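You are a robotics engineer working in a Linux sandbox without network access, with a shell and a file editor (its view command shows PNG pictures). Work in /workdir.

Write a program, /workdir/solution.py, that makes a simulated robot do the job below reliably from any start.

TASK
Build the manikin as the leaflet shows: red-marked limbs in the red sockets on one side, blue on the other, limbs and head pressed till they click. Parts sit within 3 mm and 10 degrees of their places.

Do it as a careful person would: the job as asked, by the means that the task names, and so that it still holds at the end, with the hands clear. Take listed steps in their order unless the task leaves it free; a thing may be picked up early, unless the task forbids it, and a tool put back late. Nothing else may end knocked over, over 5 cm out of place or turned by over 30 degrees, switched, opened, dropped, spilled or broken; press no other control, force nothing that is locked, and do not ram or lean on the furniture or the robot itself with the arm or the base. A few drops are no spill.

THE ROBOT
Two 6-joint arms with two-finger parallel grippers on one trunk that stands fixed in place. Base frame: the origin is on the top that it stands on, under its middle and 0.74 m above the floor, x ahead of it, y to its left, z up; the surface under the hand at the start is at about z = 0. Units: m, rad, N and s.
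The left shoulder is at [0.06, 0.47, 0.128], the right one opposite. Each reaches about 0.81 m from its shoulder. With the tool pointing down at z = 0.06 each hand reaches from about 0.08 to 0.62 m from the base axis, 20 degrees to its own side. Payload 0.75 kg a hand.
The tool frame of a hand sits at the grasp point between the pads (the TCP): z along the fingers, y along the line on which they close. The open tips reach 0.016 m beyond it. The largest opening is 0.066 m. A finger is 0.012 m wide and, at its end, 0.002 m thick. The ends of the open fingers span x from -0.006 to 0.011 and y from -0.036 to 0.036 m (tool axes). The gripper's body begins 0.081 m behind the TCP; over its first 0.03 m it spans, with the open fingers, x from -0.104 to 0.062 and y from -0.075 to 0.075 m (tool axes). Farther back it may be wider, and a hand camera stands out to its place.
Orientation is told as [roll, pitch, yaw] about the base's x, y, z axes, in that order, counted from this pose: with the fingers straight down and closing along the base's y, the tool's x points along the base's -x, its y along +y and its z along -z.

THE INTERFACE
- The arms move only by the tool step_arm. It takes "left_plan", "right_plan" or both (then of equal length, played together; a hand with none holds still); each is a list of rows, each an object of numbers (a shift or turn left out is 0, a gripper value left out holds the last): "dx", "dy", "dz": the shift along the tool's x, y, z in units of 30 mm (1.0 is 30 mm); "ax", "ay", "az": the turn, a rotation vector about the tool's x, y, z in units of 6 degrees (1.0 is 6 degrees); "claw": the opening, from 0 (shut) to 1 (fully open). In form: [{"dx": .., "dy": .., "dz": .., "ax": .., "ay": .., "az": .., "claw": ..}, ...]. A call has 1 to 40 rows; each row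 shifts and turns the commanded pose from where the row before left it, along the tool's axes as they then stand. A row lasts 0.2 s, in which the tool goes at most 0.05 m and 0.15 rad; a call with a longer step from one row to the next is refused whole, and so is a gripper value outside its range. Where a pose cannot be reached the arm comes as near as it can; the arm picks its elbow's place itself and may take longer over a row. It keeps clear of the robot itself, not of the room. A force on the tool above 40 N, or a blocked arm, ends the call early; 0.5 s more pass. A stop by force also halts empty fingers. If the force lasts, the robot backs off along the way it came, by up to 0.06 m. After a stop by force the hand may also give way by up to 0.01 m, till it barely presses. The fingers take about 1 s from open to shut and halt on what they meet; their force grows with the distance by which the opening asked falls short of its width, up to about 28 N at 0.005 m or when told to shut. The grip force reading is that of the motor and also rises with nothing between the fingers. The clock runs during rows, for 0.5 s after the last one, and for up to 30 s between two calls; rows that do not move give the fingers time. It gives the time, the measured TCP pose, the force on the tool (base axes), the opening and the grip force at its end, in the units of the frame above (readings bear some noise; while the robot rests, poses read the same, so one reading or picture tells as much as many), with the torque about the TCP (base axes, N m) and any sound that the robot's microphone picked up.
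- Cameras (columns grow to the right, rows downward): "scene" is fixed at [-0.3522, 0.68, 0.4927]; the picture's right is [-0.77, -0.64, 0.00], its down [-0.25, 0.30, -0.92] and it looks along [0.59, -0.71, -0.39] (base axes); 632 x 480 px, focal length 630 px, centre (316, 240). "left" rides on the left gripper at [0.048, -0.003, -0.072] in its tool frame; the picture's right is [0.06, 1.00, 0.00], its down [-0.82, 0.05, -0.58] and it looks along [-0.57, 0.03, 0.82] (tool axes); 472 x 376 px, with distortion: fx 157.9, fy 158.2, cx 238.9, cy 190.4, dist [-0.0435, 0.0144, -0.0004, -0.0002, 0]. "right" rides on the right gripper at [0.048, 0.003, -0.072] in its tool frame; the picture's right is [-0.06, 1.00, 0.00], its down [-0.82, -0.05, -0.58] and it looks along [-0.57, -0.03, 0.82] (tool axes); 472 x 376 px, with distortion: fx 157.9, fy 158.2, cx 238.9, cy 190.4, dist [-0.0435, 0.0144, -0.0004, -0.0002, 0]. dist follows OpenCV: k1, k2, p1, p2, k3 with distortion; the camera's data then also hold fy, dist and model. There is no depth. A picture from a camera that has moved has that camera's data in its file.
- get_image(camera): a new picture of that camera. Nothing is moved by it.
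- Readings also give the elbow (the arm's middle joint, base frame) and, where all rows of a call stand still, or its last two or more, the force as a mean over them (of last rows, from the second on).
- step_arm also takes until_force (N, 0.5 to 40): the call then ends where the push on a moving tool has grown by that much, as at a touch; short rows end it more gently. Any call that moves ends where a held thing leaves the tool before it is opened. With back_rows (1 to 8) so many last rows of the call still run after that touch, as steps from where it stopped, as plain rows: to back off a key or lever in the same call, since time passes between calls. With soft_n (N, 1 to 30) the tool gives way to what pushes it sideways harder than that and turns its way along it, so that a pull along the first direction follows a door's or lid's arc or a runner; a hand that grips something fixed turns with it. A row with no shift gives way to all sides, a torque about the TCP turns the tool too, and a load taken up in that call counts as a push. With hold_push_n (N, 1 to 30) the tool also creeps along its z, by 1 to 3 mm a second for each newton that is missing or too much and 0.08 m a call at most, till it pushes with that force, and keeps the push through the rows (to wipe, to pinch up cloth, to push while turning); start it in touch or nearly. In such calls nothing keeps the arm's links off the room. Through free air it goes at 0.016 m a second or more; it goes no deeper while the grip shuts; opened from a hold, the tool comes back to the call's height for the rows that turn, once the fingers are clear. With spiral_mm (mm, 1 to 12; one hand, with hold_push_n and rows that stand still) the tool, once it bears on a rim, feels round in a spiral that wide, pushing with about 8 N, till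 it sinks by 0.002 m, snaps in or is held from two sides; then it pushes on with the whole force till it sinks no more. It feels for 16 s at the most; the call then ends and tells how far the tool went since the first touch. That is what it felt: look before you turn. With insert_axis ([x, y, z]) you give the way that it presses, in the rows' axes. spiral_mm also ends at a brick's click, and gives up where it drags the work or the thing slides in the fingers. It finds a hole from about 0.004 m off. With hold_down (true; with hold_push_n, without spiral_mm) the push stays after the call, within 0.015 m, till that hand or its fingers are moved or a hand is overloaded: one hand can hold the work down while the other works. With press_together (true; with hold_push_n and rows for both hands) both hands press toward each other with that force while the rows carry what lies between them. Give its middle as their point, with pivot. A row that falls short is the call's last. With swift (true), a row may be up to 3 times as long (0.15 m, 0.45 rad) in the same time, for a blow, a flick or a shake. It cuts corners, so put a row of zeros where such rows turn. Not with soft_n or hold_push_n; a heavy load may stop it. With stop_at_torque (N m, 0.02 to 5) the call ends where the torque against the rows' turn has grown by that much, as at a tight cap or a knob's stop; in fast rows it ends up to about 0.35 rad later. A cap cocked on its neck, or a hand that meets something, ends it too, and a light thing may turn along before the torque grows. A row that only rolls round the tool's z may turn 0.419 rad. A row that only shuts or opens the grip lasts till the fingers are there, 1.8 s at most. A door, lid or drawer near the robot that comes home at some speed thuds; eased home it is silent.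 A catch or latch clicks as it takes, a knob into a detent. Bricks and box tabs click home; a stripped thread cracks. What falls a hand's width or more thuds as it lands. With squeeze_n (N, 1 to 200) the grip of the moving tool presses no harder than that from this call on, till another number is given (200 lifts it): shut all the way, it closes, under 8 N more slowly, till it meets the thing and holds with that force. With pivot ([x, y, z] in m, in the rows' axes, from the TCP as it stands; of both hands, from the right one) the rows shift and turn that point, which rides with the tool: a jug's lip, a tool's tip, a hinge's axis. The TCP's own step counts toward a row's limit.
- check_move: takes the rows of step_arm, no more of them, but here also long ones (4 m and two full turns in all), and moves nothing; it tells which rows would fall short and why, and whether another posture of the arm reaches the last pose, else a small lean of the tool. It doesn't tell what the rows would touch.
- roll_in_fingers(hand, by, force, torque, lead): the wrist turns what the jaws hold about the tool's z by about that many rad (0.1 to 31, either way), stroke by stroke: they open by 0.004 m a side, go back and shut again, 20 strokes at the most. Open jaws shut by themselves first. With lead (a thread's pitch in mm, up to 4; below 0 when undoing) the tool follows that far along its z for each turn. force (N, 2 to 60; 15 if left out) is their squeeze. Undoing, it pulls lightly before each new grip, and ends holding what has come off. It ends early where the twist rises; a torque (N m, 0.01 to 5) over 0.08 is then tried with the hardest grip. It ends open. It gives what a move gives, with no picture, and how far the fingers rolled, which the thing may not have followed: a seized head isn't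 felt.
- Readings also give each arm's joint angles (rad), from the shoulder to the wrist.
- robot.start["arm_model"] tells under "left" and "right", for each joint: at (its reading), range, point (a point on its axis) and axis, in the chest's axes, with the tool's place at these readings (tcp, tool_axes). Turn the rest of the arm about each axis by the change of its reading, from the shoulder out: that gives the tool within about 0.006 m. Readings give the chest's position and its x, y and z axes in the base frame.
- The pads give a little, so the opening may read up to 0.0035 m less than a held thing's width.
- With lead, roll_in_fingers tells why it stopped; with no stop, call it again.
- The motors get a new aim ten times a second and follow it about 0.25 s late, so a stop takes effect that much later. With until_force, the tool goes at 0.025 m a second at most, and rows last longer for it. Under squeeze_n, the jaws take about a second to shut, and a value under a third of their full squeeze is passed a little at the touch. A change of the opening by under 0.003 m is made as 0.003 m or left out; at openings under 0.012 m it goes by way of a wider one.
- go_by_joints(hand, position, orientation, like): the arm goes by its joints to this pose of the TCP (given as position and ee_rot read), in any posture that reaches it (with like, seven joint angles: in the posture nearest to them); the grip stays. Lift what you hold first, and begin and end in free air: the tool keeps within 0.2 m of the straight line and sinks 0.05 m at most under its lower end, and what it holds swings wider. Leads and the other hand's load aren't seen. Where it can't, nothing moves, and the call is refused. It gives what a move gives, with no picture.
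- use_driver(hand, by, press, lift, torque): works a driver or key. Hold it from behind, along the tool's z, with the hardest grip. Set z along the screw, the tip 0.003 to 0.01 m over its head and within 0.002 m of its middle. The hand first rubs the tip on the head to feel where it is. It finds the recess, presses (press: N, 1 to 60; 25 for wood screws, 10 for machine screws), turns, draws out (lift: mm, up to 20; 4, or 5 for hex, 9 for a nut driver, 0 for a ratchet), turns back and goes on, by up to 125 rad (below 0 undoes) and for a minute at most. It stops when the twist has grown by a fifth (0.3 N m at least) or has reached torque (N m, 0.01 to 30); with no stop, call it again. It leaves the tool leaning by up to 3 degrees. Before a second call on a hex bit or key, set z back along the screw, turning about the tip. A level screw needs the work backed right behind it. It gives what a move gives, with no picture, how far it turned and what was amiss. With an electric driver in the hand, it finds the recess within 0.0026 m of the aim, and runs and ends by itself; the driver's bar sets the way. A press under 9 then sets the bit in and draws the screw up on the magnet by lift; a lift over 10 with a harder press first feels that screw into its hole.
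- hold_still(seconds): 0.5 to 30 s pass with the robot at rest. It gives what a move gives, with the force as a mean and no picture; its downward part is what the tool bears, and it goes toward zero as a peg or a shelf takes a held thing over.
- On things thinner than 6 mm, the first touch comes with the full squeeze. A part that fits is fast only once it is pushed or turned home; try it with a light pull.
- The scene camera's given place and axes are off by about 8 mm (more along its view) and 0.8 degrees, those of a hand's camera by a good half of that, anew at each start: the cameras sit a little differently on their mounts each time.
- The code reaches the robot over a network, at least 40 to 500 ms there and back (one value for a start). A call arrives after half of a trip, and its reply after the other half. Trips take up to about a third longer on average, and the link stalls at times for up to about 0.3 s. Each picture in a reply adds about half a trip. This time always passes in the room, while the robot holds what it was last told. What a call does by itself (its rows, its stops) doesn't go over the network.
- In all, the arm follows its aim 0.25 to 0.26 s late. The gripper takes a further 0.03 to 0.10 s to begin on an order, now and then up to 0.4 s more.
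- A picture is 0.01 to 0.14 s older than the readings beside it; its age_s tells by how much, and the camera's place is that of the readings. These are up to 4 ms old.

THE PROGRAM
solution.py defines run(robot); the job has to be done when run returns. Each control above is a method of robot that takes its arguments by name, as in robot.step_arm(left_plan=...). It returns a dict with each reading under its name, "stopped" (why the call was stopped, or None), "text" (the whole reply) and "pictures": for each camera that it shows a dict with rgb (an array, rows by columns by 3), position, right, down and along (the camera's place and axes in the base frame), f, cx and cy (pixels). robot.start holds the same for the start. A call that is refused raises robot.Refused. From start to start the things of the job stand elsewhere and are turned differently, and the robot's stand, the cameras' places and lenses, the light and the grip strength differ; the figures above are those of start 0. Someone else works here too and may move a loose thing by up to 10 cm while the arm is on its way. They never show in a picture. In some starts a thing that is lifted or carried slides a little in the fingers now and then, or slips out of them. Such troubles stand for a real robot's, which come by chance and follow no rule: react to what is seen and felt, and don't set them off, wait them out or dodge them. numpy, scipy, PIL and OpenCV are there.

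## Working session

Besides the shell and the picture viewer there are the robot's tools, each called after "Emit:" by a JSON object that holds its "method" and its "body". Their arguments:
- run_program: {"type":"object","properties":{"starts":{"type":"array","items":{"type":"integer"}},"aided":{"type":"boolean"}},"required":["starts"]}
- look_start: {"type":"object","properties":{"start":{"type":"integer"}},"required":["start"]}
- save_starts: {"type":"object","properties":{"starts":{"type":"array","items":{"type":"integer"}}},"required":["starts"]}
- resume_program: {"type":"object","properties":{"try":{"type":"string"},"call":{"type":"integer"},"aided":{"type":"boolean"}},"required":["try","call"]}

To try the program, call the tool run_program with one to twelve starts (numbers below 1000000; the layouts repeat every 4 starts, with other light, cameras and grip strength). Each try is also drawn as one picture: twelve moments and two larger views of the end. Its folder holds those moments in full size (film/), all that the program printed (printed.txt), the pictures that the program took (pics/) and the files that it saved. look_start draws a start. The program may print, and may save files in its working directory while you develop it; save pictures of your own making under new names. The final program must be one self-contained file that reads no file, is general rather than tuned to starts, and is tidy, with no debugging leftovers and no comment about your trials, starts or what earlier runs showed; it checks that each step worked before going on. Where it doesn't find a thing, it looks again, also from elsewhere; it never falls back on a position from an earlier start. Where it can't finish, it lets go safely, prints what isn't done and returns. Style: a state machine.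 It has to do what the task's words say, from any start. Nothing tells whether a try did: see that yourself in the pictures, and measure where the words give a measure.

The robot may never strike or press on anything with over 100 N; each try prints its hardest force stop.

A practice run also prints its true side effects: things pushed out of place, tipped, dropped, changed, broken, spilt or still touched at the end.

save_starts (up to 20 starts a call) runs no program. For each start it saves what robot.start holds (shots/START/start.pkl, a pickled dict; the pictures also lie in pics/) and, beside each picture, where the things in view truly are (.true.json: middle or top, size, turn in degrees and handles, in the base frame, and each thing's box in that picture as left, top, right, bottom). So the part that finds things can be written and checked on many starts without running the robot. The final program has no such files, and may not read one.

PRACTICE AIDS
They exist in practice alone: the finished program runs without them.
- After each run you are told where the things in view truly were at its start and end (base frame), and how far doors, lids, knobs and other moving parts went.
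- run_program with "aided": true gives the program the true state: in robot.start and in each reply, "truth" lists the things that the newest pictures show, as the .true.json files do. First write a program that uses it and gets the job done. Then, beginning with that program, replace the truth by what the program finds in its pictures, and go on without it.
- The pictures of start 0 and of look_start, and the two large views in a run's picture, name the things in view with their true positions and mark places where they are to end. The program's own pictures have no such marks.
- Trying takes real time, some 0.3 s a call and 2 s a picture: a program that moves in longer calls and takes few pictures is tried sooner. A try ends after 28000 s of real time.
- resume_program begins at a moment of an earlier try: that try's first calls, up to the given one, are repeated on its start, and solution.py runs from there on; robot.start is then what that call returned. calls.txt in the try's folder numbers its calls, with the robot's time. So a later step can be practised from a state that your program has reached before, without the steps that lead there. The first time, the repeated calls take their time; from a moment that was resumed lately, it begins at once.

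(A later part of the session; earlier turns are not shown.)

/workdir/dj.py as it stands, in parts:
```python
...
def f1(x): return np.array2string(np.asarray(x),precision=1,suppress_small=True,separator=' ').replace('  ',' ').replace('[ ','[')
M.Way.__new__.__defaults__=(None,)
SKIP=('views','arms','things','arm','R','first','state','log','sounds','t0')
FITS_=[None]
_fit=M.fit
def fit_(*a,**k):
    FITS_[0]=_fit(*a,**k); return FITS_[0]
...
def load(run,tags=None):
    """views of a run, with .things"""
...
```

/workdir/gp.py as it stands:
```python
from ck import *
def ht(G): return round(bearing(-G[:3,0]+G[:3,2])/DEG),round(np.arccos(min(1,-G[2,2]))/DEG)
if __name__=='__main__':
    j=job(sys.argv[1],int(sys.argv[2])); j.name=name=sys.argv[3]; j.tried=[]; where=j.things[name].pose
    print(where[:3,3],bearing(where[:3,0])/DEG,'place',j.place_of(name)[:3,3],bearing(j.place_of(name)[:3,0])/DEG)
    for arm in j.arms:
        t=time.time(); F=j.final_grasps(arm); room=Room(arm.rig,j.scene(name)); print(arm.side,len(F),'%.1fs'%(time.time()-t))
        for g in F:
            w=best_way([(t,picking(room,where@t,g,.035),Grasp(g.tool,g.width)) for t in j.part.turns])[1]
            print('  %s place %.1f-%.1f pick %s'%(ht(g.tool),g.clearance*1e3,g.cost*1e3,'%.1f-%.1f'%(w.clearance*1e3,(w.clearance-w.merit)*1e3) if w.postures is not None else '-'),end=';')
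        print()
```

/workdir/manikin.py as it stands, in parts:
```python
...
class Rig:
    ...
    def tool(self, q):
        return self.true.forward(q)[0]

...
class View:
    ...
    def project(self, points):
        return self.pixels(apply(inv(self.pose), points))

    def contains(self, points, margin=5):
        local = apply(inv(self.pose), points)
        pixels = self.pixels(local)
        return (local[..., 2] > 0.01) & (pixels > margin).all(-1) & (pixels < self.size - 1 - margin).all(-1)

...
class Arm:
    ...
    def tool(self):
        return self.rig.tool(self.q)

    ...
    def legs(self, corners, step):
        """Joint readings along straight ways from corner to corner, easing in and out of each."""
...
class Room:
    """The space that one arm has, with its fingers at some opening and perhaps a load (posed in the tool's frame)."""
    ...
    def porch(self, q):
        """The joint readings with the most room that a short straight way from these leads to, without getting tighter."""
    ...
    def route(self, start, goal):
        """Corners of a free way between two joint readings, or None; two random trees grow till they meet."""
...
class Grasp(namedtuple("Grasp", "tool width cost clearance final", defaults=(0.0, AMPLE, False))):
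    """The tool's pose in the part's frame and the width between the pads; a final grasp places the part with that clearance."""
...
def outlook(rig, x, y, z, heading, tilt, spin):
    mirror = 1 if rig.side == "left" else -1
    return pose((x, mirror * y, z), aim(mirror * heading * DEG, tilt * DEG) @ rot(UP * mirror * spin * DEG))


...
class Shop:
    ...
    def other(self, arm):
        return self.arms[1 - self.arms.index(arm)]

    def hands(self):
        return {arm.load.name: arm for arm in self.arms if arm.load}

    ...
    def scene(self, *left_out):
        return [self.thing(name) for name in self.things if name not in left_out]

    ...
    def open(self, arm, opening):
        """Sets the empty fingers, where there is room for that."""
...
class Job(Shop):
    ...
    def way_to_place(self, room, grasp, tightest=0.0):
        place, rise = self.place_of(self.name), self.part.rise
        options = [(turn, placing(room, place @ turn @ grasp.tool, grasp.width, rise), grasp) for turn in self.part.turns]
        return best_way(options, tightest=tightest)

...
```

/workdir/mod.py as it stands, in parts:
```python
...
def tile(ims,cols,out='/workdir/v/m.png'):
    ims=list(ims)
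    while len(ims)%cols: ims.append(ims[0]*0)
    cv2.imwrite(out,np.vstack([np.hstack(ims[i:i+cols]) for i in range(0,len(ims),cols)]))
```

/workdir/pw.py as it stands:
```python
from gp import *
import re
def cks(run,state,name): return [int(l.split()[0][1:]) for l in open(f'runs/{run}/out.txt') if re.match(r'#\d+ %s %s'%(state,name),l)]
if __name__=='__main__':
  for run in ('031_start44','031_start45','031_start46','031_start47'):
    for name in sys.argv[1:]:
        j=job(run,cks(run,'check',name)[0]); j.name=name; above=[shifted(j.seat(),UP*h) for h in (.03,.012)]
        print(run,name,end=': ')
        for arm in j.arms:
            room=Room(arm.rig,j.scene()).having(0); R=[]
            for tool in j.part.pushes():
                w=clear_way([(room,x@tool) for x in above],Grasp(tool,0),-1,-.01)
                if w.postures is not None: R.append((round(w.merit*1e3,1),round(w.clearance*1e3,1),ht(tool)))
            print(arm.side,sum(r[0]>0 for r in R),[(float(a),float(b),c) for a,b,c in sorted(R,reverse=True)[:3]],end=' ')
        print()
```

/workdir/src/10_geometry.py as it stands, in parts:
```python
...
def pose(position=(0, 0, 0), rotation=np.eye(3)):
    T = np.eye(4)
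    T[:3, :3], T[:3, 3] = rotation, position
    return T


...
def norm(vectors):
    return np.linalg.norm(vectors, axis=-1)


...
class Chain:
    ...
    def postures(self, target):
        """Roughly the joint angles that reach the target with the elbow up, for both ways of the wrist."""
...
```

```bash
cd /workdir && sed -n '/TROUBLE #815/,/check blue arm/p' runs/031_start47/out.txt | grep -v "found [lsrbcpwhn][ethlai][adeun]" | grep -v "fit chest\|fit stand" | cut -c1-150 | head -70
python - <<'E'
import glob,re,collections
S=collections.defaultdict(list)
for f in sorted(glob.glob('/workdir/runs/02[7-9]_*/out.txt')+glob.glob('/workdir/runs/03*/out.txt')):
    st=None
    for l in open(f):
        m=re.match(r'#\d+ (\w+) (.*?) ?t\d',l)
        if m: st=m.groups()
        m=re.match(r'   fit (.*?) [\d,]+ ([\d.]+)/(\d+)',l)
        if m and st and m[1]==st[1] and st[0] in('insert','align','take','press'): S[st].append((float(m[2]),f[14:-8]))
import numpy as np
for k in sorted(S):
    v=np.array([a for a,_ in S[k]]); print(k,len(v),np.percentile(v,[0,3,10,50,90]).round(2),collections.Counter(b for a,b in S[k] if a<=.15).most_common(6))
E
```

```text
TROUBLE #815 reach blue arm the blue arm does not stand as it seemed to
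  truth {'name': 'hanging manikin arm', 'centre': [0.104, -0.157, 0.187], 'size': [0.067, 0.032, 0.109], 'yaw': 144.0, 'tilt': 30, 'foot_top_z': [0.13
Trouble: the blue arm does not stand as it seemed to
#818 survey blue arm t1314 real1509 w25.9 
#859 seek blue arm t1390 real1585 w65.9 
#859 carry blue arm t1390 real1585 w65.9 
#859 regrasp blue arm t1390 real1585 w18.1 
#859 offer blue arm t1390 real1585 w18.1 
    settle 0 [-1.7 -2.3 -1.4 -0.1 -0.4 0.3]
#866 reach blue arm t1420 real1614 w65.9 left spare [23.7  0.9 -12.3] h-154 t148 m10.0 q[1.6 -0.6 1.7 0.  1.5 1.3]
    move #874 l [-0.9 -0.2 -1.7 0.3 0.1 0.1] F [3.7 2.6 3.2] w26.7 
   fit blue arm 875 0.06/162 [0.6 -1.6 3.5 1.8 1.4 0.9] vs truth [-26.4 10.4 -13.5] yaw 15 tilt 135.2/169
    move #876 l [-0. -1. -1.9 0.2 -0.2 0.1] F [1.1 3.6 -6.1] w27.0 
TROUBLE #876 reach blue arm the blue arm does not stand as it seemed to
  truth {'name': 'hanging manikin arm', 'centre': [0.052, 0.192, 0.372], 'size': [0.067, 0.032, 0.109], 'yaw': 165.0, 'tilt': 169, 'foot_top_z': [0.31
Trouble: the blue arm does not stand as it seemed to
#879 survey blue arm t1432 real1629 w27.0 
#920 seek blue arm t1524 real1716 w65.9 
#920 carry blue arm t1524 real1716 w65.9 
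#920 regrasp blue arm t1524 real1716 w18.1 
#920 offer blue arm t1524 real1716 w18.1 
    settle 0 [0.3 1.3 0.3 0.3 -0.6 -0.2]
#926 reach blue arm t1547 real1739 w65.9 left spare [56.5  4.8 -42.1] h-119 t104 m10.0 q[1.6 0.4 1. -0.1 1.4 -2.6]
    move #934 l [0.6 -0.4 1.6 -0.3 -0.5 -0.2] F [0.6 12. -5.7] w25.9 
   fit blue arm 935 0.16/93 [1.2 -3.1 -4. -0.7 -6.1 19.8] vs truth [-6.8 13.9 19.2] yaw -16 tilt 75.0/51
      #936 t1561 l  F [1.0, 9.7, -4.7] w 0.0259 left hand out of reach, approached as far as the arm can: row 7 (row 7: the arm would meet the robot's
    move #936 l [7.5 7.7 19.2 0.2 2.7 -7.9] F [1.  9.7 -4.7] w25.9 FAILED
      #937 t1562 l  F [1.3, 8.3, -2.3] w 0.0259 left hand out of reach, approached as far as the arm can: row 1 (row 1: the arm would meet the robot's
    move #937 l [24.  -6.5 -20.2  0.2  2.7 -7.8] F [1.3 8.3 -2.3] w25.9 FAILED
#937 offer blue arm t1562 real1753 w25.9 
    settle 0 [-0.8 0.7 0.5 -0.2 -0.1 -0.1]
#943 reach blue arm t1588 real1778 w25.9 left spare [30.8 10.6 -9.2] h-153 t120 m10.0 q[1.4 0.1 2.2 0. -0.9 -2. ]
    move #950 l [0.2 -0.7 3.5 -0.9 -0.1 -0.1] F [2.8 -2.1 3.3] w25.9 
   fit blue arm 951 0.27/130 [-6.2 -7.1  2.1 -7.3 18. -14.4] vs truth [-4. -0.7 0.4] yaw -2 tilt 29.4/24
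    move #952 l [-2.6 0.7 -3.4 0.6 -0.4 -0.1] F [-3.4 8.1 3. ] w26.2 
   fit blue arm 951,953 0.32/331 [-0.  2.3 1.5 -6.4 1. -2.8] vs truth [-3.3 -2.4 -0.2] yaw -2 tilt 26.1/24
    settle 1 [-0.6 -0.6 -0.6 0.2 0.1 -0.1]
#954 take_over blue arm t1604 real1794 w25.9 
      #955 t1605 l {'squeeze_n': 200} F [-2.7, 8.2, 1.9] w 0.0154
    move #957 r [-0. -1.4 -1.4 -0.2 -0.3 0.4] F [0.9 0.8 -5.1] w24.3 
   fit blue arm 958,959 0.29/257 [-0.2 3.2 -2. -1.3 0.3 -2.1] vs truth [-2.9 -0.5 -1.3] yaw -4 tilt 25.5/24
#959 carry blue arm t1609 real1800 w15.4 
#959 regrasp blue arm t1609 real1800 w15.4 
#960 offer blue arm t1616 real1806 w15.4 
    settle 1 [0.7 0.6 -2.8 0.2 0.1 -0.1]
#964 reach blue arm t1623 real1816 w24.3 right final h175 t40 m3.2 q[1.2 -0.1 1.5 0.8 1.3 -2. ]
    move #972 r [0.1 0.9 -1. -0.2 -0.  0.2] F [4.4 8.1 5.1] w37.3 
   fit blue arm 973 0.36/97 [1.8 -3.6 3.2 0.2 1.2 0.9] vs truth [-2.3 -2.6 1.2] yaw -3 tilt 36.3/36
    move #974 r [-1.1 -2.  4.2 0.5 0. -0. ] F [1.5 1.4 4.9] w37.3 
   fit blue arm 973,975 0.34/204 [-0.  0.1 0.1 0.3 0.5 -0.2] vs truth [-2.9 -2.5 1.5] yaw -3 tilt 36.5/36
    settle 3 [0.8 0.6 -1.2 -0.1 -0. -0.2]
#978 take_over blue arm t1638 real1832 w37.3 
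      #979 t1639 r {'squeeze_n': 200} F [-1.9, 0.3, -0.3] w 0.0184
    move #981 l [-3.  0.1 4. -0.4 0.1 -0.3] F [-0.2 -7.8 0.3] w21.3 
   fit blue arm 982,983 0.33/282 [-1.3 -0.3 -2.2 0.2 -3.6 4.7] vs truth [-3.4 -0.5 0.2] yaw -4 tilt 37.2/38
#983 carry blue arm t1643 real1838 w18.4 
#990 align blue arm t1659 real1853 w18.1 
    move #991 r [-0.1 0.3 1.  0.2 -0. -0.3] F [0.9 1.7 4.8] w18.1 
   fit blue arm 992,996,999 0.30/257 [-1.2 0.9 0.7 0.3 -0.  1.5] vs truth [-5.1 -2.1 1.3] yaw -2 tilt 1.1/2
#999 insert blue arm t1676 real1870 w18.1 off [-0.7 -2.4 20.2 0.3 0.2 1.7]
    settle 1 [-0.3 -0.2 -1.  0.  0.  0.5]
    settle 4 [-0.3 0.2 -1.6 -0.3 0. -0.2]
   fit blue arm 1005,1006 0.27/209 [0.2 0.4 0.2 0.2 -0.1 -0.1] vs truth [-4.5 -1.4 1.3] yaw -2 tilt 0.9/2
    settle 0 [0.1 0.5 -0.4 -0.1 -0.1 -0.1]
    move #1007 r [0.  1.3 0.6 0.3 -0.1 -0.1] F [5.4 7. 7.1] w18.1 
    move #1008 r [-0.  1.  4.4 0.9 0. -0.2] F [2.5 6.3 7.8] w18.1 
    move #1009 r [-0.  0.5 8.2 1.2 -0.1 -0.2] F [2.8 5.3 9. ] w18.1 
#1009 withdraw blue arm t1687 real1885 w18.1 
    move #1010 r [0. -0.4 2.5 0.2 0.3 -0. ] F [-2.4 -4.6 -1. ] w18.1 
#1010 insert blue arm t1690 real1889 w18.1 off [-0.5 0.3 24. -0.4 1.4 -0.3]
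('align', 'blue arm') 43 [0.06 0.12 0.26 0.31 0.34] [('031_start47', 2)]
('align', 'blue leg') 35 [0.29 0.29 0.3  0.33 0.35] []
('align', 'chest') 29 [0.25 0.26 0.27 0.31 0.33] []
('align', 'head') 41 [0.27 0.28 0.3  0.34 0.37] []
('align', 'neck') 29 [0.25 0.26 0.27 0.31 0.35] []
('align', 'pelvis') 30 [0.28 0.28 0.31 0.35 0.37] []
('align', 'red arm') 31 [0.23 0.23 0.24 0.28 0.32] []
('align', 'red leg') 37 [0.26 0.27 0.29 0.31 0.33] []
('align', 'waist') 29 [0.27 0.29 0.29 0.34 0.36] []
('insert', 'blue arm') 98 [0.04 0.21 0.24 0.29 0.33] [('031_start47', 1)]
('insert', 'blue leg') 100 [0.26 0.27 0.28 0.31 0.35] []
('insert', 'chest') 51 [0.22 0.22 0.27 0.31 0.33] []
('insert', 'head') 125 [0.25 0.26 0.29 0.34 0.37] []
('insert', 'neck') 50 [0.19 0.25 0.26 0.29 0.35] []
('insert', 'pelvis') 47 [0.26 0.27 0.3  0.33 0.36] []
('insert', 'red arm') 69 [0.21 0.23 0.23 0.28 0.31] []
('insert', 'red leg') 94 [0.25 0.27 0.29 0.31 0.34] []
('insert', 'waist') 51 [0.24 0.24 0.26 0.31 0.35] []
('press', 'blue arm') 28 [0.07 0.11 0.25 0.31 0.34] [('031_start47', 2)]
('press', 'blue leg') 3 [0.33 0.33 0.33 0.33 0.34] []
('press', 'head') 67 [0.25 0.25 0.3  0.33 0.37] []
('press', 'red arm') 12 [0.23 0.23 0.23 0.28 0.31] []
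('press', 'red leg') 2 [0.29 0.29 0.29 0.3  0.31] []
('take', 'blue arm') 31 [0.24 0.24 0.27 0.3  0.33] []
('take', 'blue leg') 33 [0.29 0.29 0.31 0.33 0.36] []
('take', 'chest') 35 [0.26 0.29 0.31 0.33 0.36] []
('take', 'head') 31 [0.32 0.35 0.36 0.39 0.41] []
('take', 'neck') 34 [0.23 0.29 0.32 0.36 0.41] []
('take', 'pelvis') 33 [0.32 0.34 0.34 0.37 0.41] []
('take', 'red arm') 30 [0.22 0.23 0.24 0.27 0.35] []
('take', 'red leg') 34 [0.3  0.3  0.31 0.36 0.39] []
('take', 'waist') 33 [0.3  0.3  0.34 0.39 0.41] []
```

```bash
cd /workdir && python - <<'E'
import glob,re,collections,numpy as np
R=[]
for f in sorted(glob.glob('/workdir/runs/02[7-9]_*/out.txt')+glob.glob('/workdir/runs/03*/out.txt')):
    st=None;last=None;pend=None
    for l in open(f):
        m=re.match(r'#\d+ (\w+) (.*?) ?t\d',l)
        if m:
            if pend and m[1] in('release','withdraw'): R.append((*pend,m[1]=='release')); pend=None
            if st and st[0]=='insert' and m[1] in('press','withdraw'):
                if m[1]=='press': pend=(st[1],last)
                else: R.append((st[1],last,False))
            st=m.groups()
        if l.startswith('    settle'): last=np.array(l.split('[')[1].split(']')[0].split(),float)
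for lo,hi in((0,.7),(.7,1.1),(1.1,1.5),(1.5,2),(2,3),(3,99)):
    print(lo,hi,end=': ')
    for g,names in(('legs',('red leg','blue leg')),('arms',('red arm','blue arm')),('head',('head',)),('body',('pelvis','waist','chest','neck'))):
        v=[ok for n,s,ok in R if n in names and lo<=np.hypot(*s[:2])<hi]; print(g,'%d/%d'%(sum(v),len(v)),end='  ')
    print()
for n in ('red leg','blue leg','pelvis','waist','chest','neck','head','blue arm','red arm'):
    v=[ok for m,s,ok in R if m==n]; print(n,sum(v),len(v))
E
sed -n '/DROP blue arm/,$p' runs/031_start49/out.txt | grep -v "found [lsrbcpwhn][ethlai][adeun]" | cut -c1-200 | head -40; grep -A1 "TROUBLE #650" -B12 runs/031_start49/out.txt | cut -c1-170
```

```text
0 0.7: legs 40/70  arms 36/62  head 15/41  body 68/74  
0.7 1.1: legs 12/24  arms 11/20  head 6/14  body 27/28  
1.1 1.5: legs 5/7  arms 4/6  head 4/10  body 13/13  
1.5 2: legs 3/7  arms 4/7  head 3/5  body 4/5  
2 3: legs 1/3  arms 1/8  head 1/8  body 3/4  
3 99: legs 0/0  arms 0/0  head 0/1  body 2/2  
red leg 31 54
blue leg 30 57
pelvis 30 33
waist 29 31
chest 29 31
neck 29 31
head 29 79
blue arm 28 60
red arm 28 43
DROP blue arm from [488.4 -273.1 517.6]
      #877 t1613 r  F [-5.8, -2.9, -6.3] w 0.0343 heard: thud
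TROUBLE #879 carry blue arm dropped
  truth {'name': 'hanging manikin arm', 'centre': [0.266, -0.549, 0.011], 'size': [0.067, 0.032, 0.109], 'yaw': 154.0, 'tilt': 103, 'foot_top_z': [-0.023, 0.045]}
Trouble: dropped
#882 survey blue arm t1616 real1718 w0.0 
#956 seek blue arm t1758 real1816 w66.1 
   fallen blue arm False 23 [317.9 -528.4  23.2] vs truth [8.2 28.4 11.7] yaw -37 tilt 108.6/103
      #961 t1797 r  F [-0.8, -1.3, -1.3] w 0.0661 stopped in row 3 (right hand): the force on the tool passed its limit at 50 N (the readings are from after the stop)*
TROUBLE #961 seek blue arm the right arm has met something
  truth {'name': 'hanging manikin arm', 'centre': [0.266, -0.549, 0.011], 'size': [0.067, 0.032, 0.109], 'yaw': 154.0, 'tilt': 103, 'foot_top_z': [-0.023, 0.045]}
Trouble: the right arm has met something
#964 survey blue arm t1797 real1858 w66.1 
#1039 seek blue arm t1942 real1958 w66.1 
   fallen blue arm False 24 [283.4 -183.4  53. ] vs truth [17.2 400.6 14.7] yaw 8 tilt 65.4/103
   fallen blue arm False 28 [679.9 -266.7  6.1] vs truth [384.3 310.2 13. ] yaw 44 tilt 85.4/103
TROUBLE #1056 seek blue arm not found: blue arm
  truth {'name': 'hanging manikin arm', 'centre': [0.266, -0.549, 0.011], 'size': [0.067, 0.032, 0.109], 'yaw': 154.0, 'tilt': 103, 'foot_top_z': [-0.023, 0.045]}
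Trouble: not found: blue arm
#1059 survey blue arm t2032 real2058 w66.1 
#1130 seek blue arm t2189 real2155 w66.1 
   fallen blue arm False 23 [343.1 -523.8  19.5] vs truth [33.3 30.3 3.3] yaw -30 tilt 79.8/103
      #1135 t2225 r  F [0.1, 0.3, 2.0] w 0.0661 stopped in row 3 (right hand): the force on the tool passed its limit at 47 N (the readings are from after the stop)*
TROUBLE #1135 seek blue arm the right arm has met something
  truth {'name': 'hanging manikin arm', 'centre': [0.266, -0.549, 0.011], 'size': [0.067, 0.032, 0.109], 'yaw': 154.0, 'tilt': 103, 'foot_top_z': [-0.023, 0.045]}
Trouble: the right arm has met something
#1138 survey blue arm t2225 real2191 w66.1 
#1213 seek blue arm t2368 real2293 w66.1 
   fallen blue arm False 24 [314.6 -534.8  11.4] vs truth [8.7 31.9 8.6] yaw -53 tilt 103.5/103
      #1218 t2409 r  F [-0.1, 0.2, -0.6] w 0.0661 stopped in row 2 (right hand): the force on the tool passed its limit at 52 N (the readings are from after the stop)*
TROUBLE #1218 seek blue arm the right arm has met something
  truth {'name': 'hanging manikin arm', 'centre': [0.266, -0.549, 0.011], 'size': [0.067, 0.032, 0.109], 'yaw': 154.0, 'tilt': 103, 'foot_top_z': [-0.023, 0.045]}
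Trouble: the right arm has met something
#1221 survey blue arm t2409 real2339 w66.1 
#1296 seek blue arm t2552 real2443 w66.1 
   fallen blue arm False 24 [328.7 -495.1  29.1] vs truth [18.9 47.4 22. ] yaw 76 tilt 111.4/103
   fallen blue arm False 26 [332. 306.5 34.1] vs truth [50.5 816.  10.2] yaw 37 tilt 94.5/103
TROUBLE #1303 seek blue arm not found: blue arm
  truth {'name': 'hanging manikin arm', 'centre': [0.266, -0.549, 0.011], 'size': [0.067, 0.032, 0.109], 'yaw': 154.0, 'tilt': 103, 'foot_top_z': [-0.023, 0.045]}
Trouble: not found: blue arm
    lean #635 0 [0.1 0.3 0.2 0.2 -0.1 -0.2] F [0.2 1. -6.3] w18.2
#635 release neck t1198 real1266 w18.2 off [-0.7 -0.6 -0.8 -0.4 0.8 -0.7]
    move #637 l [0.6 0.1 -0.9 0.3 0.1 -0.3] F [0.8 -1.4 -4.5] w25.2 
#637 check neck t1202 real1270 w25.2 
   fit neck 638,639 0.28/25 [-0.2 0.3 -0.4 -0.1 -0.2 0. ] vs truth [-0.5 0.3 0.7] yaw 85 tilt 0.2/0
   fit stand 638,639 0.31/335 [0. -0.1 0.1 0. -0.  0.2] vs truth [-1.2 -0.1 1.2] yaw 1 tilt 0.0/0
#639 choose neck t1202 real1272 w25.2 
#639 reach head t1202 real1272 w65.5 right final h-150 t50 m9.9 q[1.2 0.6 1.6 0.6 1.7 -2.5]
!!MOVED #647 head [0.048, -0.128, 0.02] -117.0 0 -> [0.067, -0.175, 0.02] -117.0 0
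    move #648 r [0.7 0. -2.2 -0.3 0.  0.1] F [2.9 8.1 -1.6] w50.8 
   fit head 649 0.00/59 [-0. 0. -0. -0. -0. -0.] vs truth [-17.1 45.9  0.8] yaw 116 tilt 0.0/0
    move #650 r [0. -0.3 -0.2 -0.  0.1 -0. ] F [4.5 10.3 -3.8] w50.8 
TROUBLE #650 reach head the head does not stand as it seemed to
  truth {'name': 'manikin head', 'centre': [0.067, -0.175, 0.02], 'size': [0.032, 0.032, 0.04], 'yaw': -117.0, 'tilt': 0, 'foot_top_z': [0.0, 0.04]}
```

View /workdir/runs/031_start49/film.png

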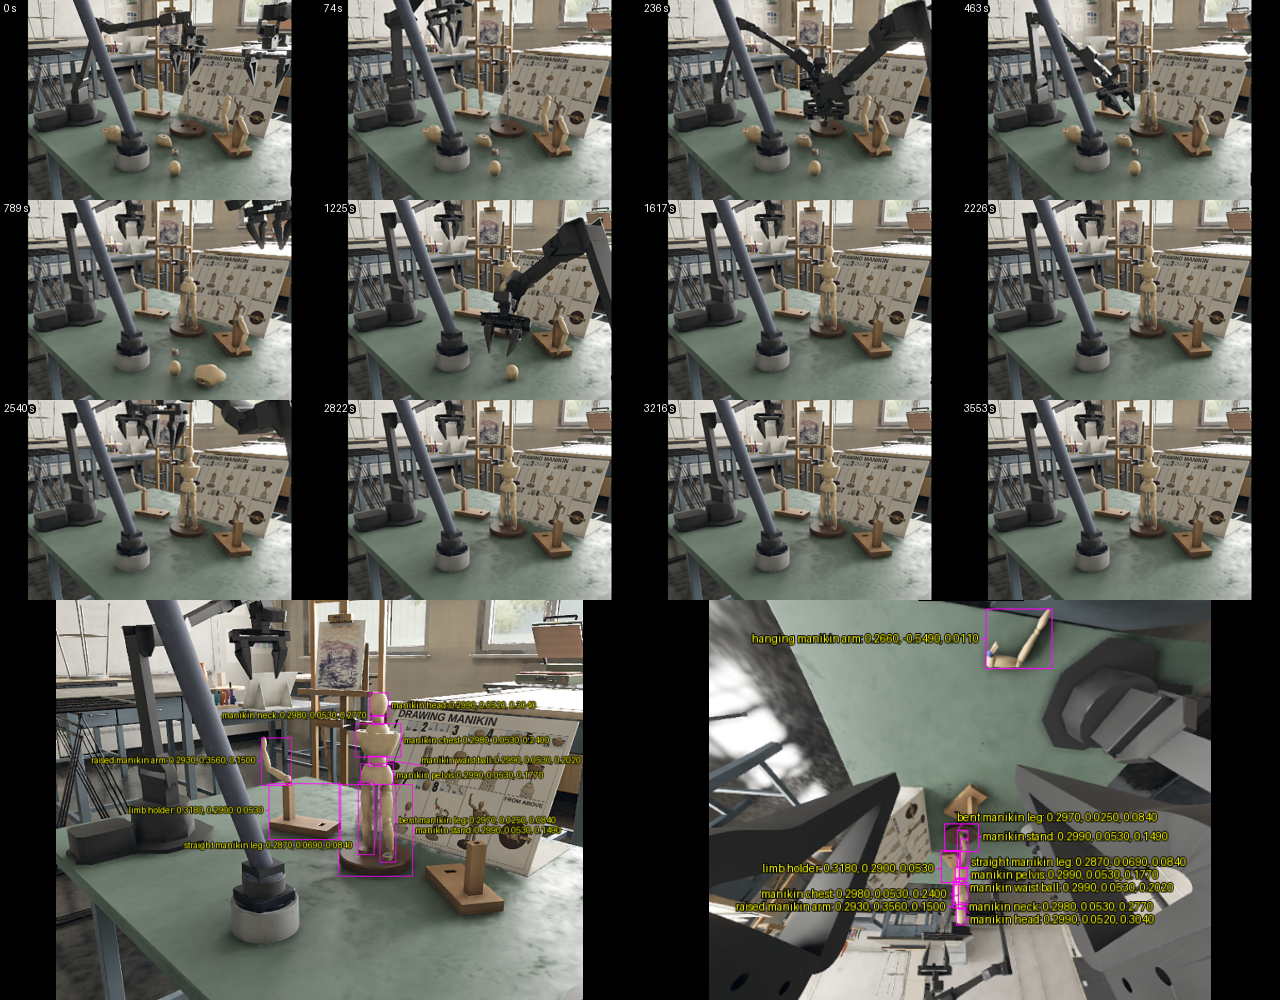

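```bash
cd /workdir && export OMP_NUM_THREADS=1 && python - <<'E'
from dj import *
from mod import tile
V=load('031_start49',range(882,1230))
ims=[]
C=[(t,v) for t,v in V.items() if v.contains(np.array([[.25,-.62,0.05]]),40)[0]]
print([(t,v.rig.side[0],f1(v.pose[:3,3]*1e3)) for t,v in C])
seen=[]
for t,v in sorted(C,key=lambda c:norm(c[1].pose[:3,3]-(.25,-.62,0))):
    if any(norm(v.pose[:3,3]-p)<.06 for p in seen): continue
    seen.append(v.pose[:3,3])
    im=np.ascontiguousarray(v.rgb[...,::-1]); im=cv2.convertScaleAbs(im,alpha=1.4)
    for y,z,c in((-.55,0,(0,255,255)),(-.6,0,(0,0,255)),(-.65,0,(255,0,0)),(-.6,.14,(255,0,255))):
        P=np.c_[np.arange(-.2,.8,.02),np.full(50,y),np.full(50,z)]; P=P[v.contains(P)]
        for a in v.project(P): cv2.circle(im,tuple(int(b) for b in a),1,c,-1)
    cv2.putText(im,str(t),(2,14),0,.5,(0,255,255),1); ims.append(im)
tile(ims[:6],3)
E
```

```text
[(887, 'l', '[274.2 268.9 433.9]'), (893, 'l', '[386.1 546.6 406.8]'), (896, 'l', '[483.5 535.2 369.6]'), (899, 'l', '[281.1 551.5 337.2]'), (905, 'l', '[253.9 454.6 396.2]'), (908, 'l', '[134.2 139.3 395.2]'), (917, 'l', '[-7.6 74. 421. ]'), (920, 'l', '[-0.7 324.9 410.3]'), (928, 'r', '[421.2 -341.5 429.9]'), (946, 'r', '[17.2 -58.2 420.3]'), (962, 'l', '[360.1 555.5 417.1]'), (968, 'l', '[283.5 268.9 429.9]'), (974, 'l', '[408.7 544.9 410.9]'), (977, 'l', '[492.4 496.8 394.2]'), (980, 'l', '[304.1 565.6 336.5]'), (986, 'l', '[278.9 448.4 407.5]'), (989, 'l', '[147. 149.9 396.9]'), (998, 'l', '[-22.4 103.3 413.4]'), (1001, 'l', '[9.8 347.2 405.9]'), (1008, 'r', '[427.3 -323.  424.4]'), (1029, 'r', '[50. -112.8 424.5]'), (1032, 'r', '[-18. -40.4 365.5]'), (1057, 'l', '[358.8 553.5 414.1]'), (1062, 'l', '[323.8 242.5 434.7]'), (1068, 'l', '[399.2 568. 420.8]'), (1071, 'l', '[480.8 512.1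 377.2]'), (1074, 'l', '[285.8 566.3 343.2]'), (1080, 'l', '[220.8 462.9 399.4]'), (1083, 'l', '[157.2 161.8 400.3]'), (1092, 'l', '[-11.7 98.9 418.7]'), (1095, 'l', '[8.9 375.7 402.6]'), (1102, 'r', '[422.1 -349.  422.9]'), (1120, 'r', '[35.5 -109.4 422.4]'), (1123, 'r', '[-8.3 -39.7 371.6]'), (1133, 'r', '[355.9 -553.1 137.9]'), (1136, 'l', '[363.7 551.8 417.8]'), (1142, 'l', '[324.8 219. 430.7]'), (1148, 'l', '[360.3 545.3 411.3]'), (1151, 'l', '[520.5 541. 381.3]'), (1154, 'l', '[298.7 521.2 336.1]'), (1160, 'l', '[259.4 456.3 391.8]'), (1163, 'l', '[173.1 192.9 393.4]'), (1175, 'l', '[6.9 351.4 411.7]'), (1182, 'r', '[428.8 -331.8 418.5]'), (1203, 'r', '[13.7 -81. 427. ]'), (1209, 'r', '[20.8 -63.6 408. ]'), (1219, 'l', '[361.5 554.8 417.6]'), (1225, 'l', '[320.1 265.7 432.8]')]
```

View /workdir/v/m.png

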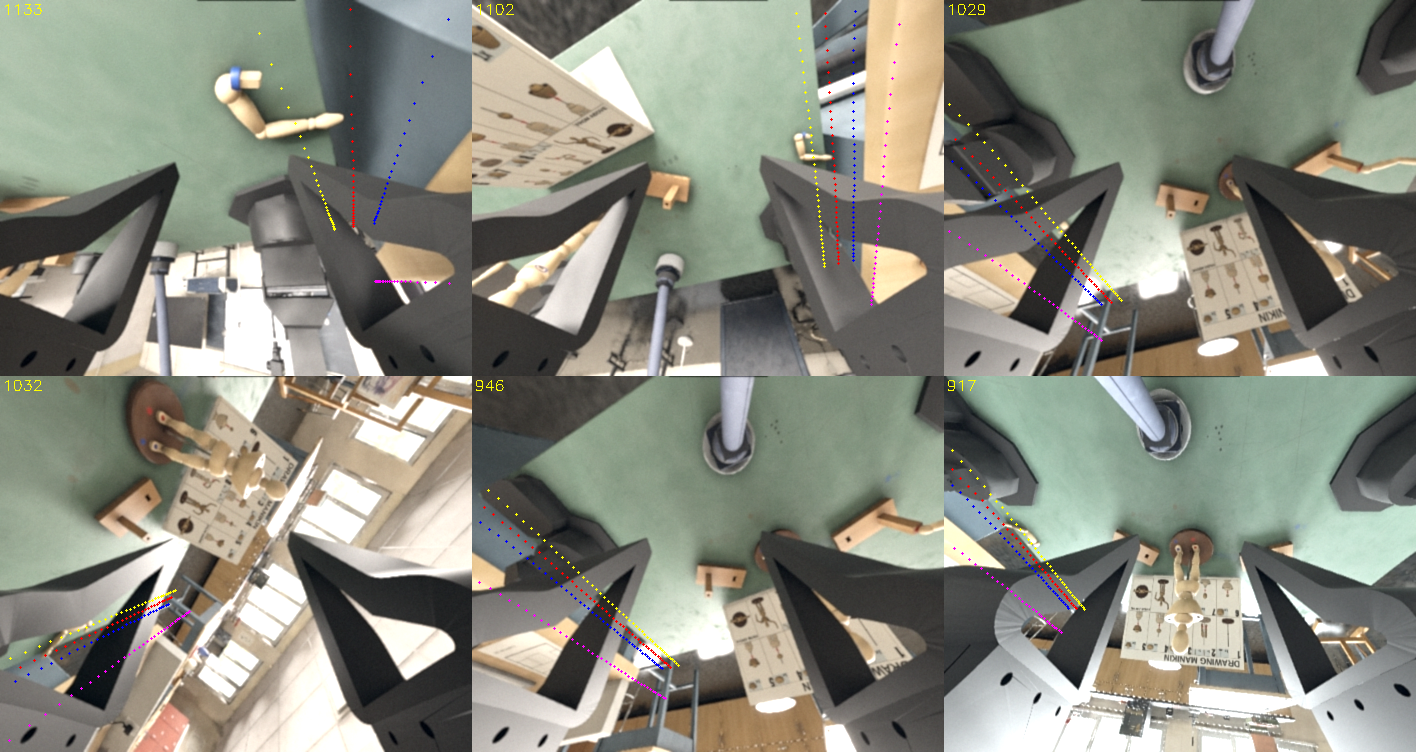

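```bash
cd /workdir && grep -B22 -A3 "TROUBLE #1053" runs/031_start50/out.txt | cut -c1-170; grep -B12 -A2 "TROUBLE #1223" runs/031_start50/out.txt | cut -c1-170;  grep -B12 -A2 "TROUBLE #1288" runs/031_start50/out.txt | cut -c1-170
```

```text
   fit blue arm 1017,1018 0.29/145 [0.7 2.  2.2 10.5 -2.4 -0.9] vs truth [0.9 0.5 -2.2] yaw -5 tilt 12.4/15
   fit chest 1017,1018 0.15/92 [-0.  0.3 0. -0.2 0.  1.1] vs truth [0.7 1.5 -0.6] yaw -1 tilt 0.2/0
   fit stand 1017,1018 0.34/253 [0.1 -0. -0.  0.  0. -0.1] vs truth [0.6 1. -0.6] yaw 0 tilt 0.0/0
#1018 withdraw blue arm t1885 real2069 w18.2 
    move #1019 r [0.2 -2.4 5.1 0.4 -0.3 -0.2] F [-5.3 -10.8 -7.9] w18.2 
#1019 align blue arm t1889 real2075 w18.2 
    move #1020 r [1.4 -2.6 3.8 0.2 -0.4 -0.4] F [-4.5 -12.  -8.5] w18.2 
   fit blue arm 1021,1024,1028 0.30/240 [-0.5 -0.2 0.3 1.7 1.1 1.2] vs truth [0.7 0. -1.5] yaw -3 tilt 2.1/3
   fit chest 1021,1024,1028 0.25/187 [0.2 -0.5 0.  0.1 -0.1 2.3] vs truth [0.8 1. -0.6] yaw 1 tilt 0.4/0
   fit stand 1021,1024,1028 0.34/300 [-0.1 -0.1 0.  0.  0.  0. ] vs truth [0.5 0.9 -0.6] yaw 0 tilt 0.0/0
#1028 regrasp blue arm t1911 real2095 w18.2 
#1029 offer blue arm t1918 real2100 w18.2 
    settle 0 [0.7 -0.1 0.7 0. -0.2 0.3]
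#1036 reach blue arm t1939 real2122 w65.8 left spare [57.1  6.6 -34.4] h-126 t104 m10.0 q[1.6 -0.  1.2 -0.  1.5 0.6]
    move #1044 l [-0.3 -0.5 -2.5 0.3 -0.  0.1] F [1.8 -5.2 5.1] w25.9 
   fit blue arm 1045 0.37/97 [2.  0. -1.9 2.4 -1.4 1.5] vs truth [-0.1 2.7 1.8] yaw -1 tilt 85.2/85
    move #1046 l [-0.8 0.4 2.4 -0.3 0.1 0.1] F [1.1 -0.6 3.3] w25.9 
   fit blue arm 1045,1047 0.38/222 [-0. -0.6 -0.9 -0.4 0.5 -0. ] vs truth [0.6 2.2 1.2] yaw -1 tilt 85.1/85
    settle 4 [-0.5 -1.1 3.6 -0.6 0.1 0.4]
#1051 take_over blue arm t1960 real2141 w25.9 
      #1052 t1962 l {'squeeze_n': 200} F [0.1, 3.4, 0.2] w 0.0113
      #1053 t1962 r  F [0.0, -1.2, 0.9] w 0.0242 heard: thud stopped in row 1 (left hand): the held thing left the tool*
TROUBLE #1053 take_over blue arm the blue arm has slipped out of the fingers
  truth {'name': 'hanging manikin arm', 'centre': [0.058, -0.063, 0.007], 'size': [0.067, 0.032, 0.109], 'yaw': -45.0, 'tilt': 76, 'foot_top_z': [-0.024, 0.037]}
Trouble: the blue arm has slipped out of the fingers
#1056 survey blue arm t1962 real2145 w0.0 
#1199 regrasp blue arm t2347 real2477 w12.5 
#1200 offer blue arm t2355 real2483 w12.2 
    settle 0 [-0.5 1.9 0.3 0.1 -0.  0.3]
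#1206 reach blue arm t2371 real2501 w21.1 right final h160 t20 m3.5 q[1.5 0.4 1.1 -0.1 1.2 -1.2]
    move #1214 r [-0.8 0.4 0.3 0.2 -0.2 0.2] F [-0.5 -2.7 0.2] w37.2 
   fit blue arm 1215 0.38/91 [1.5 -1.3 9.5 1.9 3. -3.6] vs truth [-0.1 -2.3 5.6] yaw -2 tilt 24.6/26
    move #1216 r [-0.4 0.6 0.8 -0.1 0.2 0.1] F [-1.3 -1.1 3. ] w37.2 
   fit blue arm 1215,1217 0.36/212 [0.6 -0.4 0.  0.3 0.3 0.1] vs truth [0.3 -1.9 5. ] yaw -2 tilt 24.5/26
    settle 3 [0.1 -0.1 0.3 -0.1 0.2 -0.1]
#1220 take_over blue arm t2395 real2524 w37.2 
      #1221 t2396 r {'squeeze_n': 200} F [0.4, 6.1, -1.5] w 0.0
    move #1223 r [-1.2 0.7 1.5 0.7 -0.2 0.1] F [0.6 1. -4.7] w37.0 
TROUBLE #1223 take_over blue arm the right hand has missed the blue arm
  truth {'name': 'hanging manikin arm', 'centre': [0.158, 0.103, 0.144], 'size': [0.067, 0.032, 0.109], 'yaw': -26.0, 'tilt': 33, 'foot_top_z': [0.08, 0.207]}
Trouble: the right hand has missed the blue arm
#1267 regrasp blue arm t2490 real2618 w12.5 
#1267 offer blue arm t2490 real2618 w12.5 
    settle 0 [2.1 -0.6 -1.4 0. -0.4 0.3]
#1273 reach blue arm t2506 real2635 w66.0 right final h-165 t20 m3.2 q[1.3 0.3 1.1 0.5 1. -2.1]
    move #1281 r [-1.  0.6 0.9 0.2 0.2 0.1] F [-1.7 1.4 4.3] w37.0 
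   fit blue arm 1282 0.39/74 [2.7 4.3 7.3 1.  5.9 -6. ] vs truth [1. -8.3 5.5] yaw 4 tilt 50.2/54
    move #1283 r [2.5 -0.5 -1.8 -0.3 -0.3 -0.1] F [-2.6 -13.1 -5.4] w37.0 
   fit blue arm 1282,1284 0.36/185 [-0.7 2. -1.6 -0.6 -0.7 -1. ] vs truth [0.7 -7.2 3.8] yaw 3 tilt 49.8/54
    settle 1 [-0.4 -0.3 -0.1 -0.1 0.1 0.3]
#1285 take_over blue arm t2525 real2654 w37.0 
      #1286 t2527 r {'squeeze_n': 200} F [-2.7, -14.2, -5.7] w 0.0
    move #1288 r [-1.2 2.8 -6.9 -0.3 0.5 -0. ] F [2.3 14.8 3.9] w37.0 
TROUBLE #1288 take_over blue arm the right hand has missed the blue arm
  truth {'name': 'hanging manikin arm', 'centre': [0.155, 0.175, 0.249], 'size': [0.067, 0.032, 0.109], 'yaw': -30.0, 'tilt': 56, 'foot_top_z': [0.2, 0.297]}
Trouble: the right hand has missed the blue arm
```

```bash
cd /workdir && export OMP_NUM_THREADS=1 && cat > rh.py <<'E'
from pw import *
for run in sys.argv[1:]:
    print(run,end=': ')
    for name in PARTS:
        for c in cks(run,'carry',name)[-1:]:
            j=job(run,c); arm=j.hands()[name]; j.arm=arm; o=j.other(arm); o.q=o.rig.postures(outlook(o.rig,*ASIDE))[0]
            turn,way=j.way_to_place(Room(arm.rig,j.scene(name)),Grasp(inv(arm.load.pose),j.held.width),-.002)
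            room=j.room(arm); t=time.time(); C=room.route(room.porch(arm.q),room.porch(way.postures[0]))
            if C is None: print(name,'none',end='; '); continue
            P=np.array([arm.rig.tool(q)[:3,3] for q in arm.legs(C,.035)])
            print('%s n%d z%.0f x%.0f y%.0f %.0fs'%(name[:6],len(P),100*P[:,2].max(),100*P[:,0].max(),100*np.abs(P[:,1]).max(),time.time()-t),end='; ')
    print(flush=True)
E
(python rh.py 031_start44 031_start45 028_start28 028_start29 > /tmp/a.txt & python rh.py 031_start46 031_start47 028_start30 028_start31 > /tmp/b.txt; wait; cat /tmp/a.txt /tmp/b.txt)
```

```text
031_start44: red le n7 z15 x28 y21 0s; blue l n8 z15 x24 y9 0s; pelvis n50 z75 x26 y19 0s; waist n44 z66 x23 y23 0s; chest n36 z64 x22 y22 0s; neck n46 z73 x24 y20 0s; head n48 z70 x23 y18 0s; blue a n21 z32 x24 y20 1s; red ar n59 z67 x43 y41 1s; 
031_start45: red le n12 z18 x34 y25 0s; blue l n23 z37 x37 y15 0s; pelvis n38 z64 x30 y20 0s; waist n45 z70 x30 y20 0s; chest n44 z68 x30 y22 0s; neck n29 z52 x30 y13 0s; head n49 z71 x30 y15 0s; blue a n52 z68 x48 y29 0s; red ar n65 z75 x48 y45 1s; 
028_start28: red le n7 z15 x28 y21 0s; blue l n8 z16 x23 y9 0s; pelvis n50 z75 x26 y19 0s; waist n48 z64 x23 y22 0s; chest n36 z64 x22 y22 0s; neck n19 z34 x25 y14 0s; head n48 z70 x23 y18 0s; blue a n21 z32 x24 y20 0s; red ar n13 z31 x27 y31 0s; 
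028_start29: red le n9 z15 x34 y25 0s; blue l n23 z37 x36 y15 0s; pelvis n38 z64 x30 y20 0s; waist n45 z70 x30 y20 0s; chest n43 z68 x30 y22 0s; neck n45 z71 x30 y18 0s; head n49 z71 x30 y15 0s; blue a n42 z31 x49 y26 0s; red ar n58 z68 x44 y42 1s; 
031_start46: red le n9 z15 x26 y19 0s; blue l n23 z33 x24 y18 0s; pelvis n43 z67 x24 y13 0s; waist n48 z70 x29 y13 0s; chest n45 z75 x24 y20 0s; neck n50 z68 x24 y17 0s; head n45 z69 x24 y22 0s; blue a n21 z33 x23 y28 0s; red ar n15 z32 x29 y29 0s; 
031_start47: red le n9 z15 x32 y18 0s; blue l n25 z35 x29 y17 0s; pelvis n38 z64 x28 y15 1s; waist n47 z68 x29 y19 1s; chest n47 z78 x29 y27 0s; neck n25 z35 x28 y10 0s; head n46 z69 x28 y27 0s; blue a n19 z33 x27 y4 0s; red ar n33 z31 x43 y28 0s; 
028_start30: red le n9 z15 x26 y19 0s; blue l n7 z15 x22 y17 0s; pelvis n42 z67 x24 y13 0s; waist n52 z70 x26 y17 0s; chest n45 z75 x24 y21 0s; neck n33 z34 x24 y16 0s; head n44 z69 x24 y22 0s; blue a n21 z33 x23 y28 0s; red ar n44 z36 x44 y30 1s; 
028_start31: red le n9 z15 x32 y17 0s; blue l n24 z40 x27 y14 0s; pelvis n38 z64 x28 y15 0s; waist n50 z68 x29 y18 0s; chest n27 z45 x28 y24 0s; neck n46 z73 x29 y17 0s; head n46 z69 x28 y27 0s; blue a n23 z33 x27 y25 0s; red ar n35 z31 x44 y31 0s; 
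```

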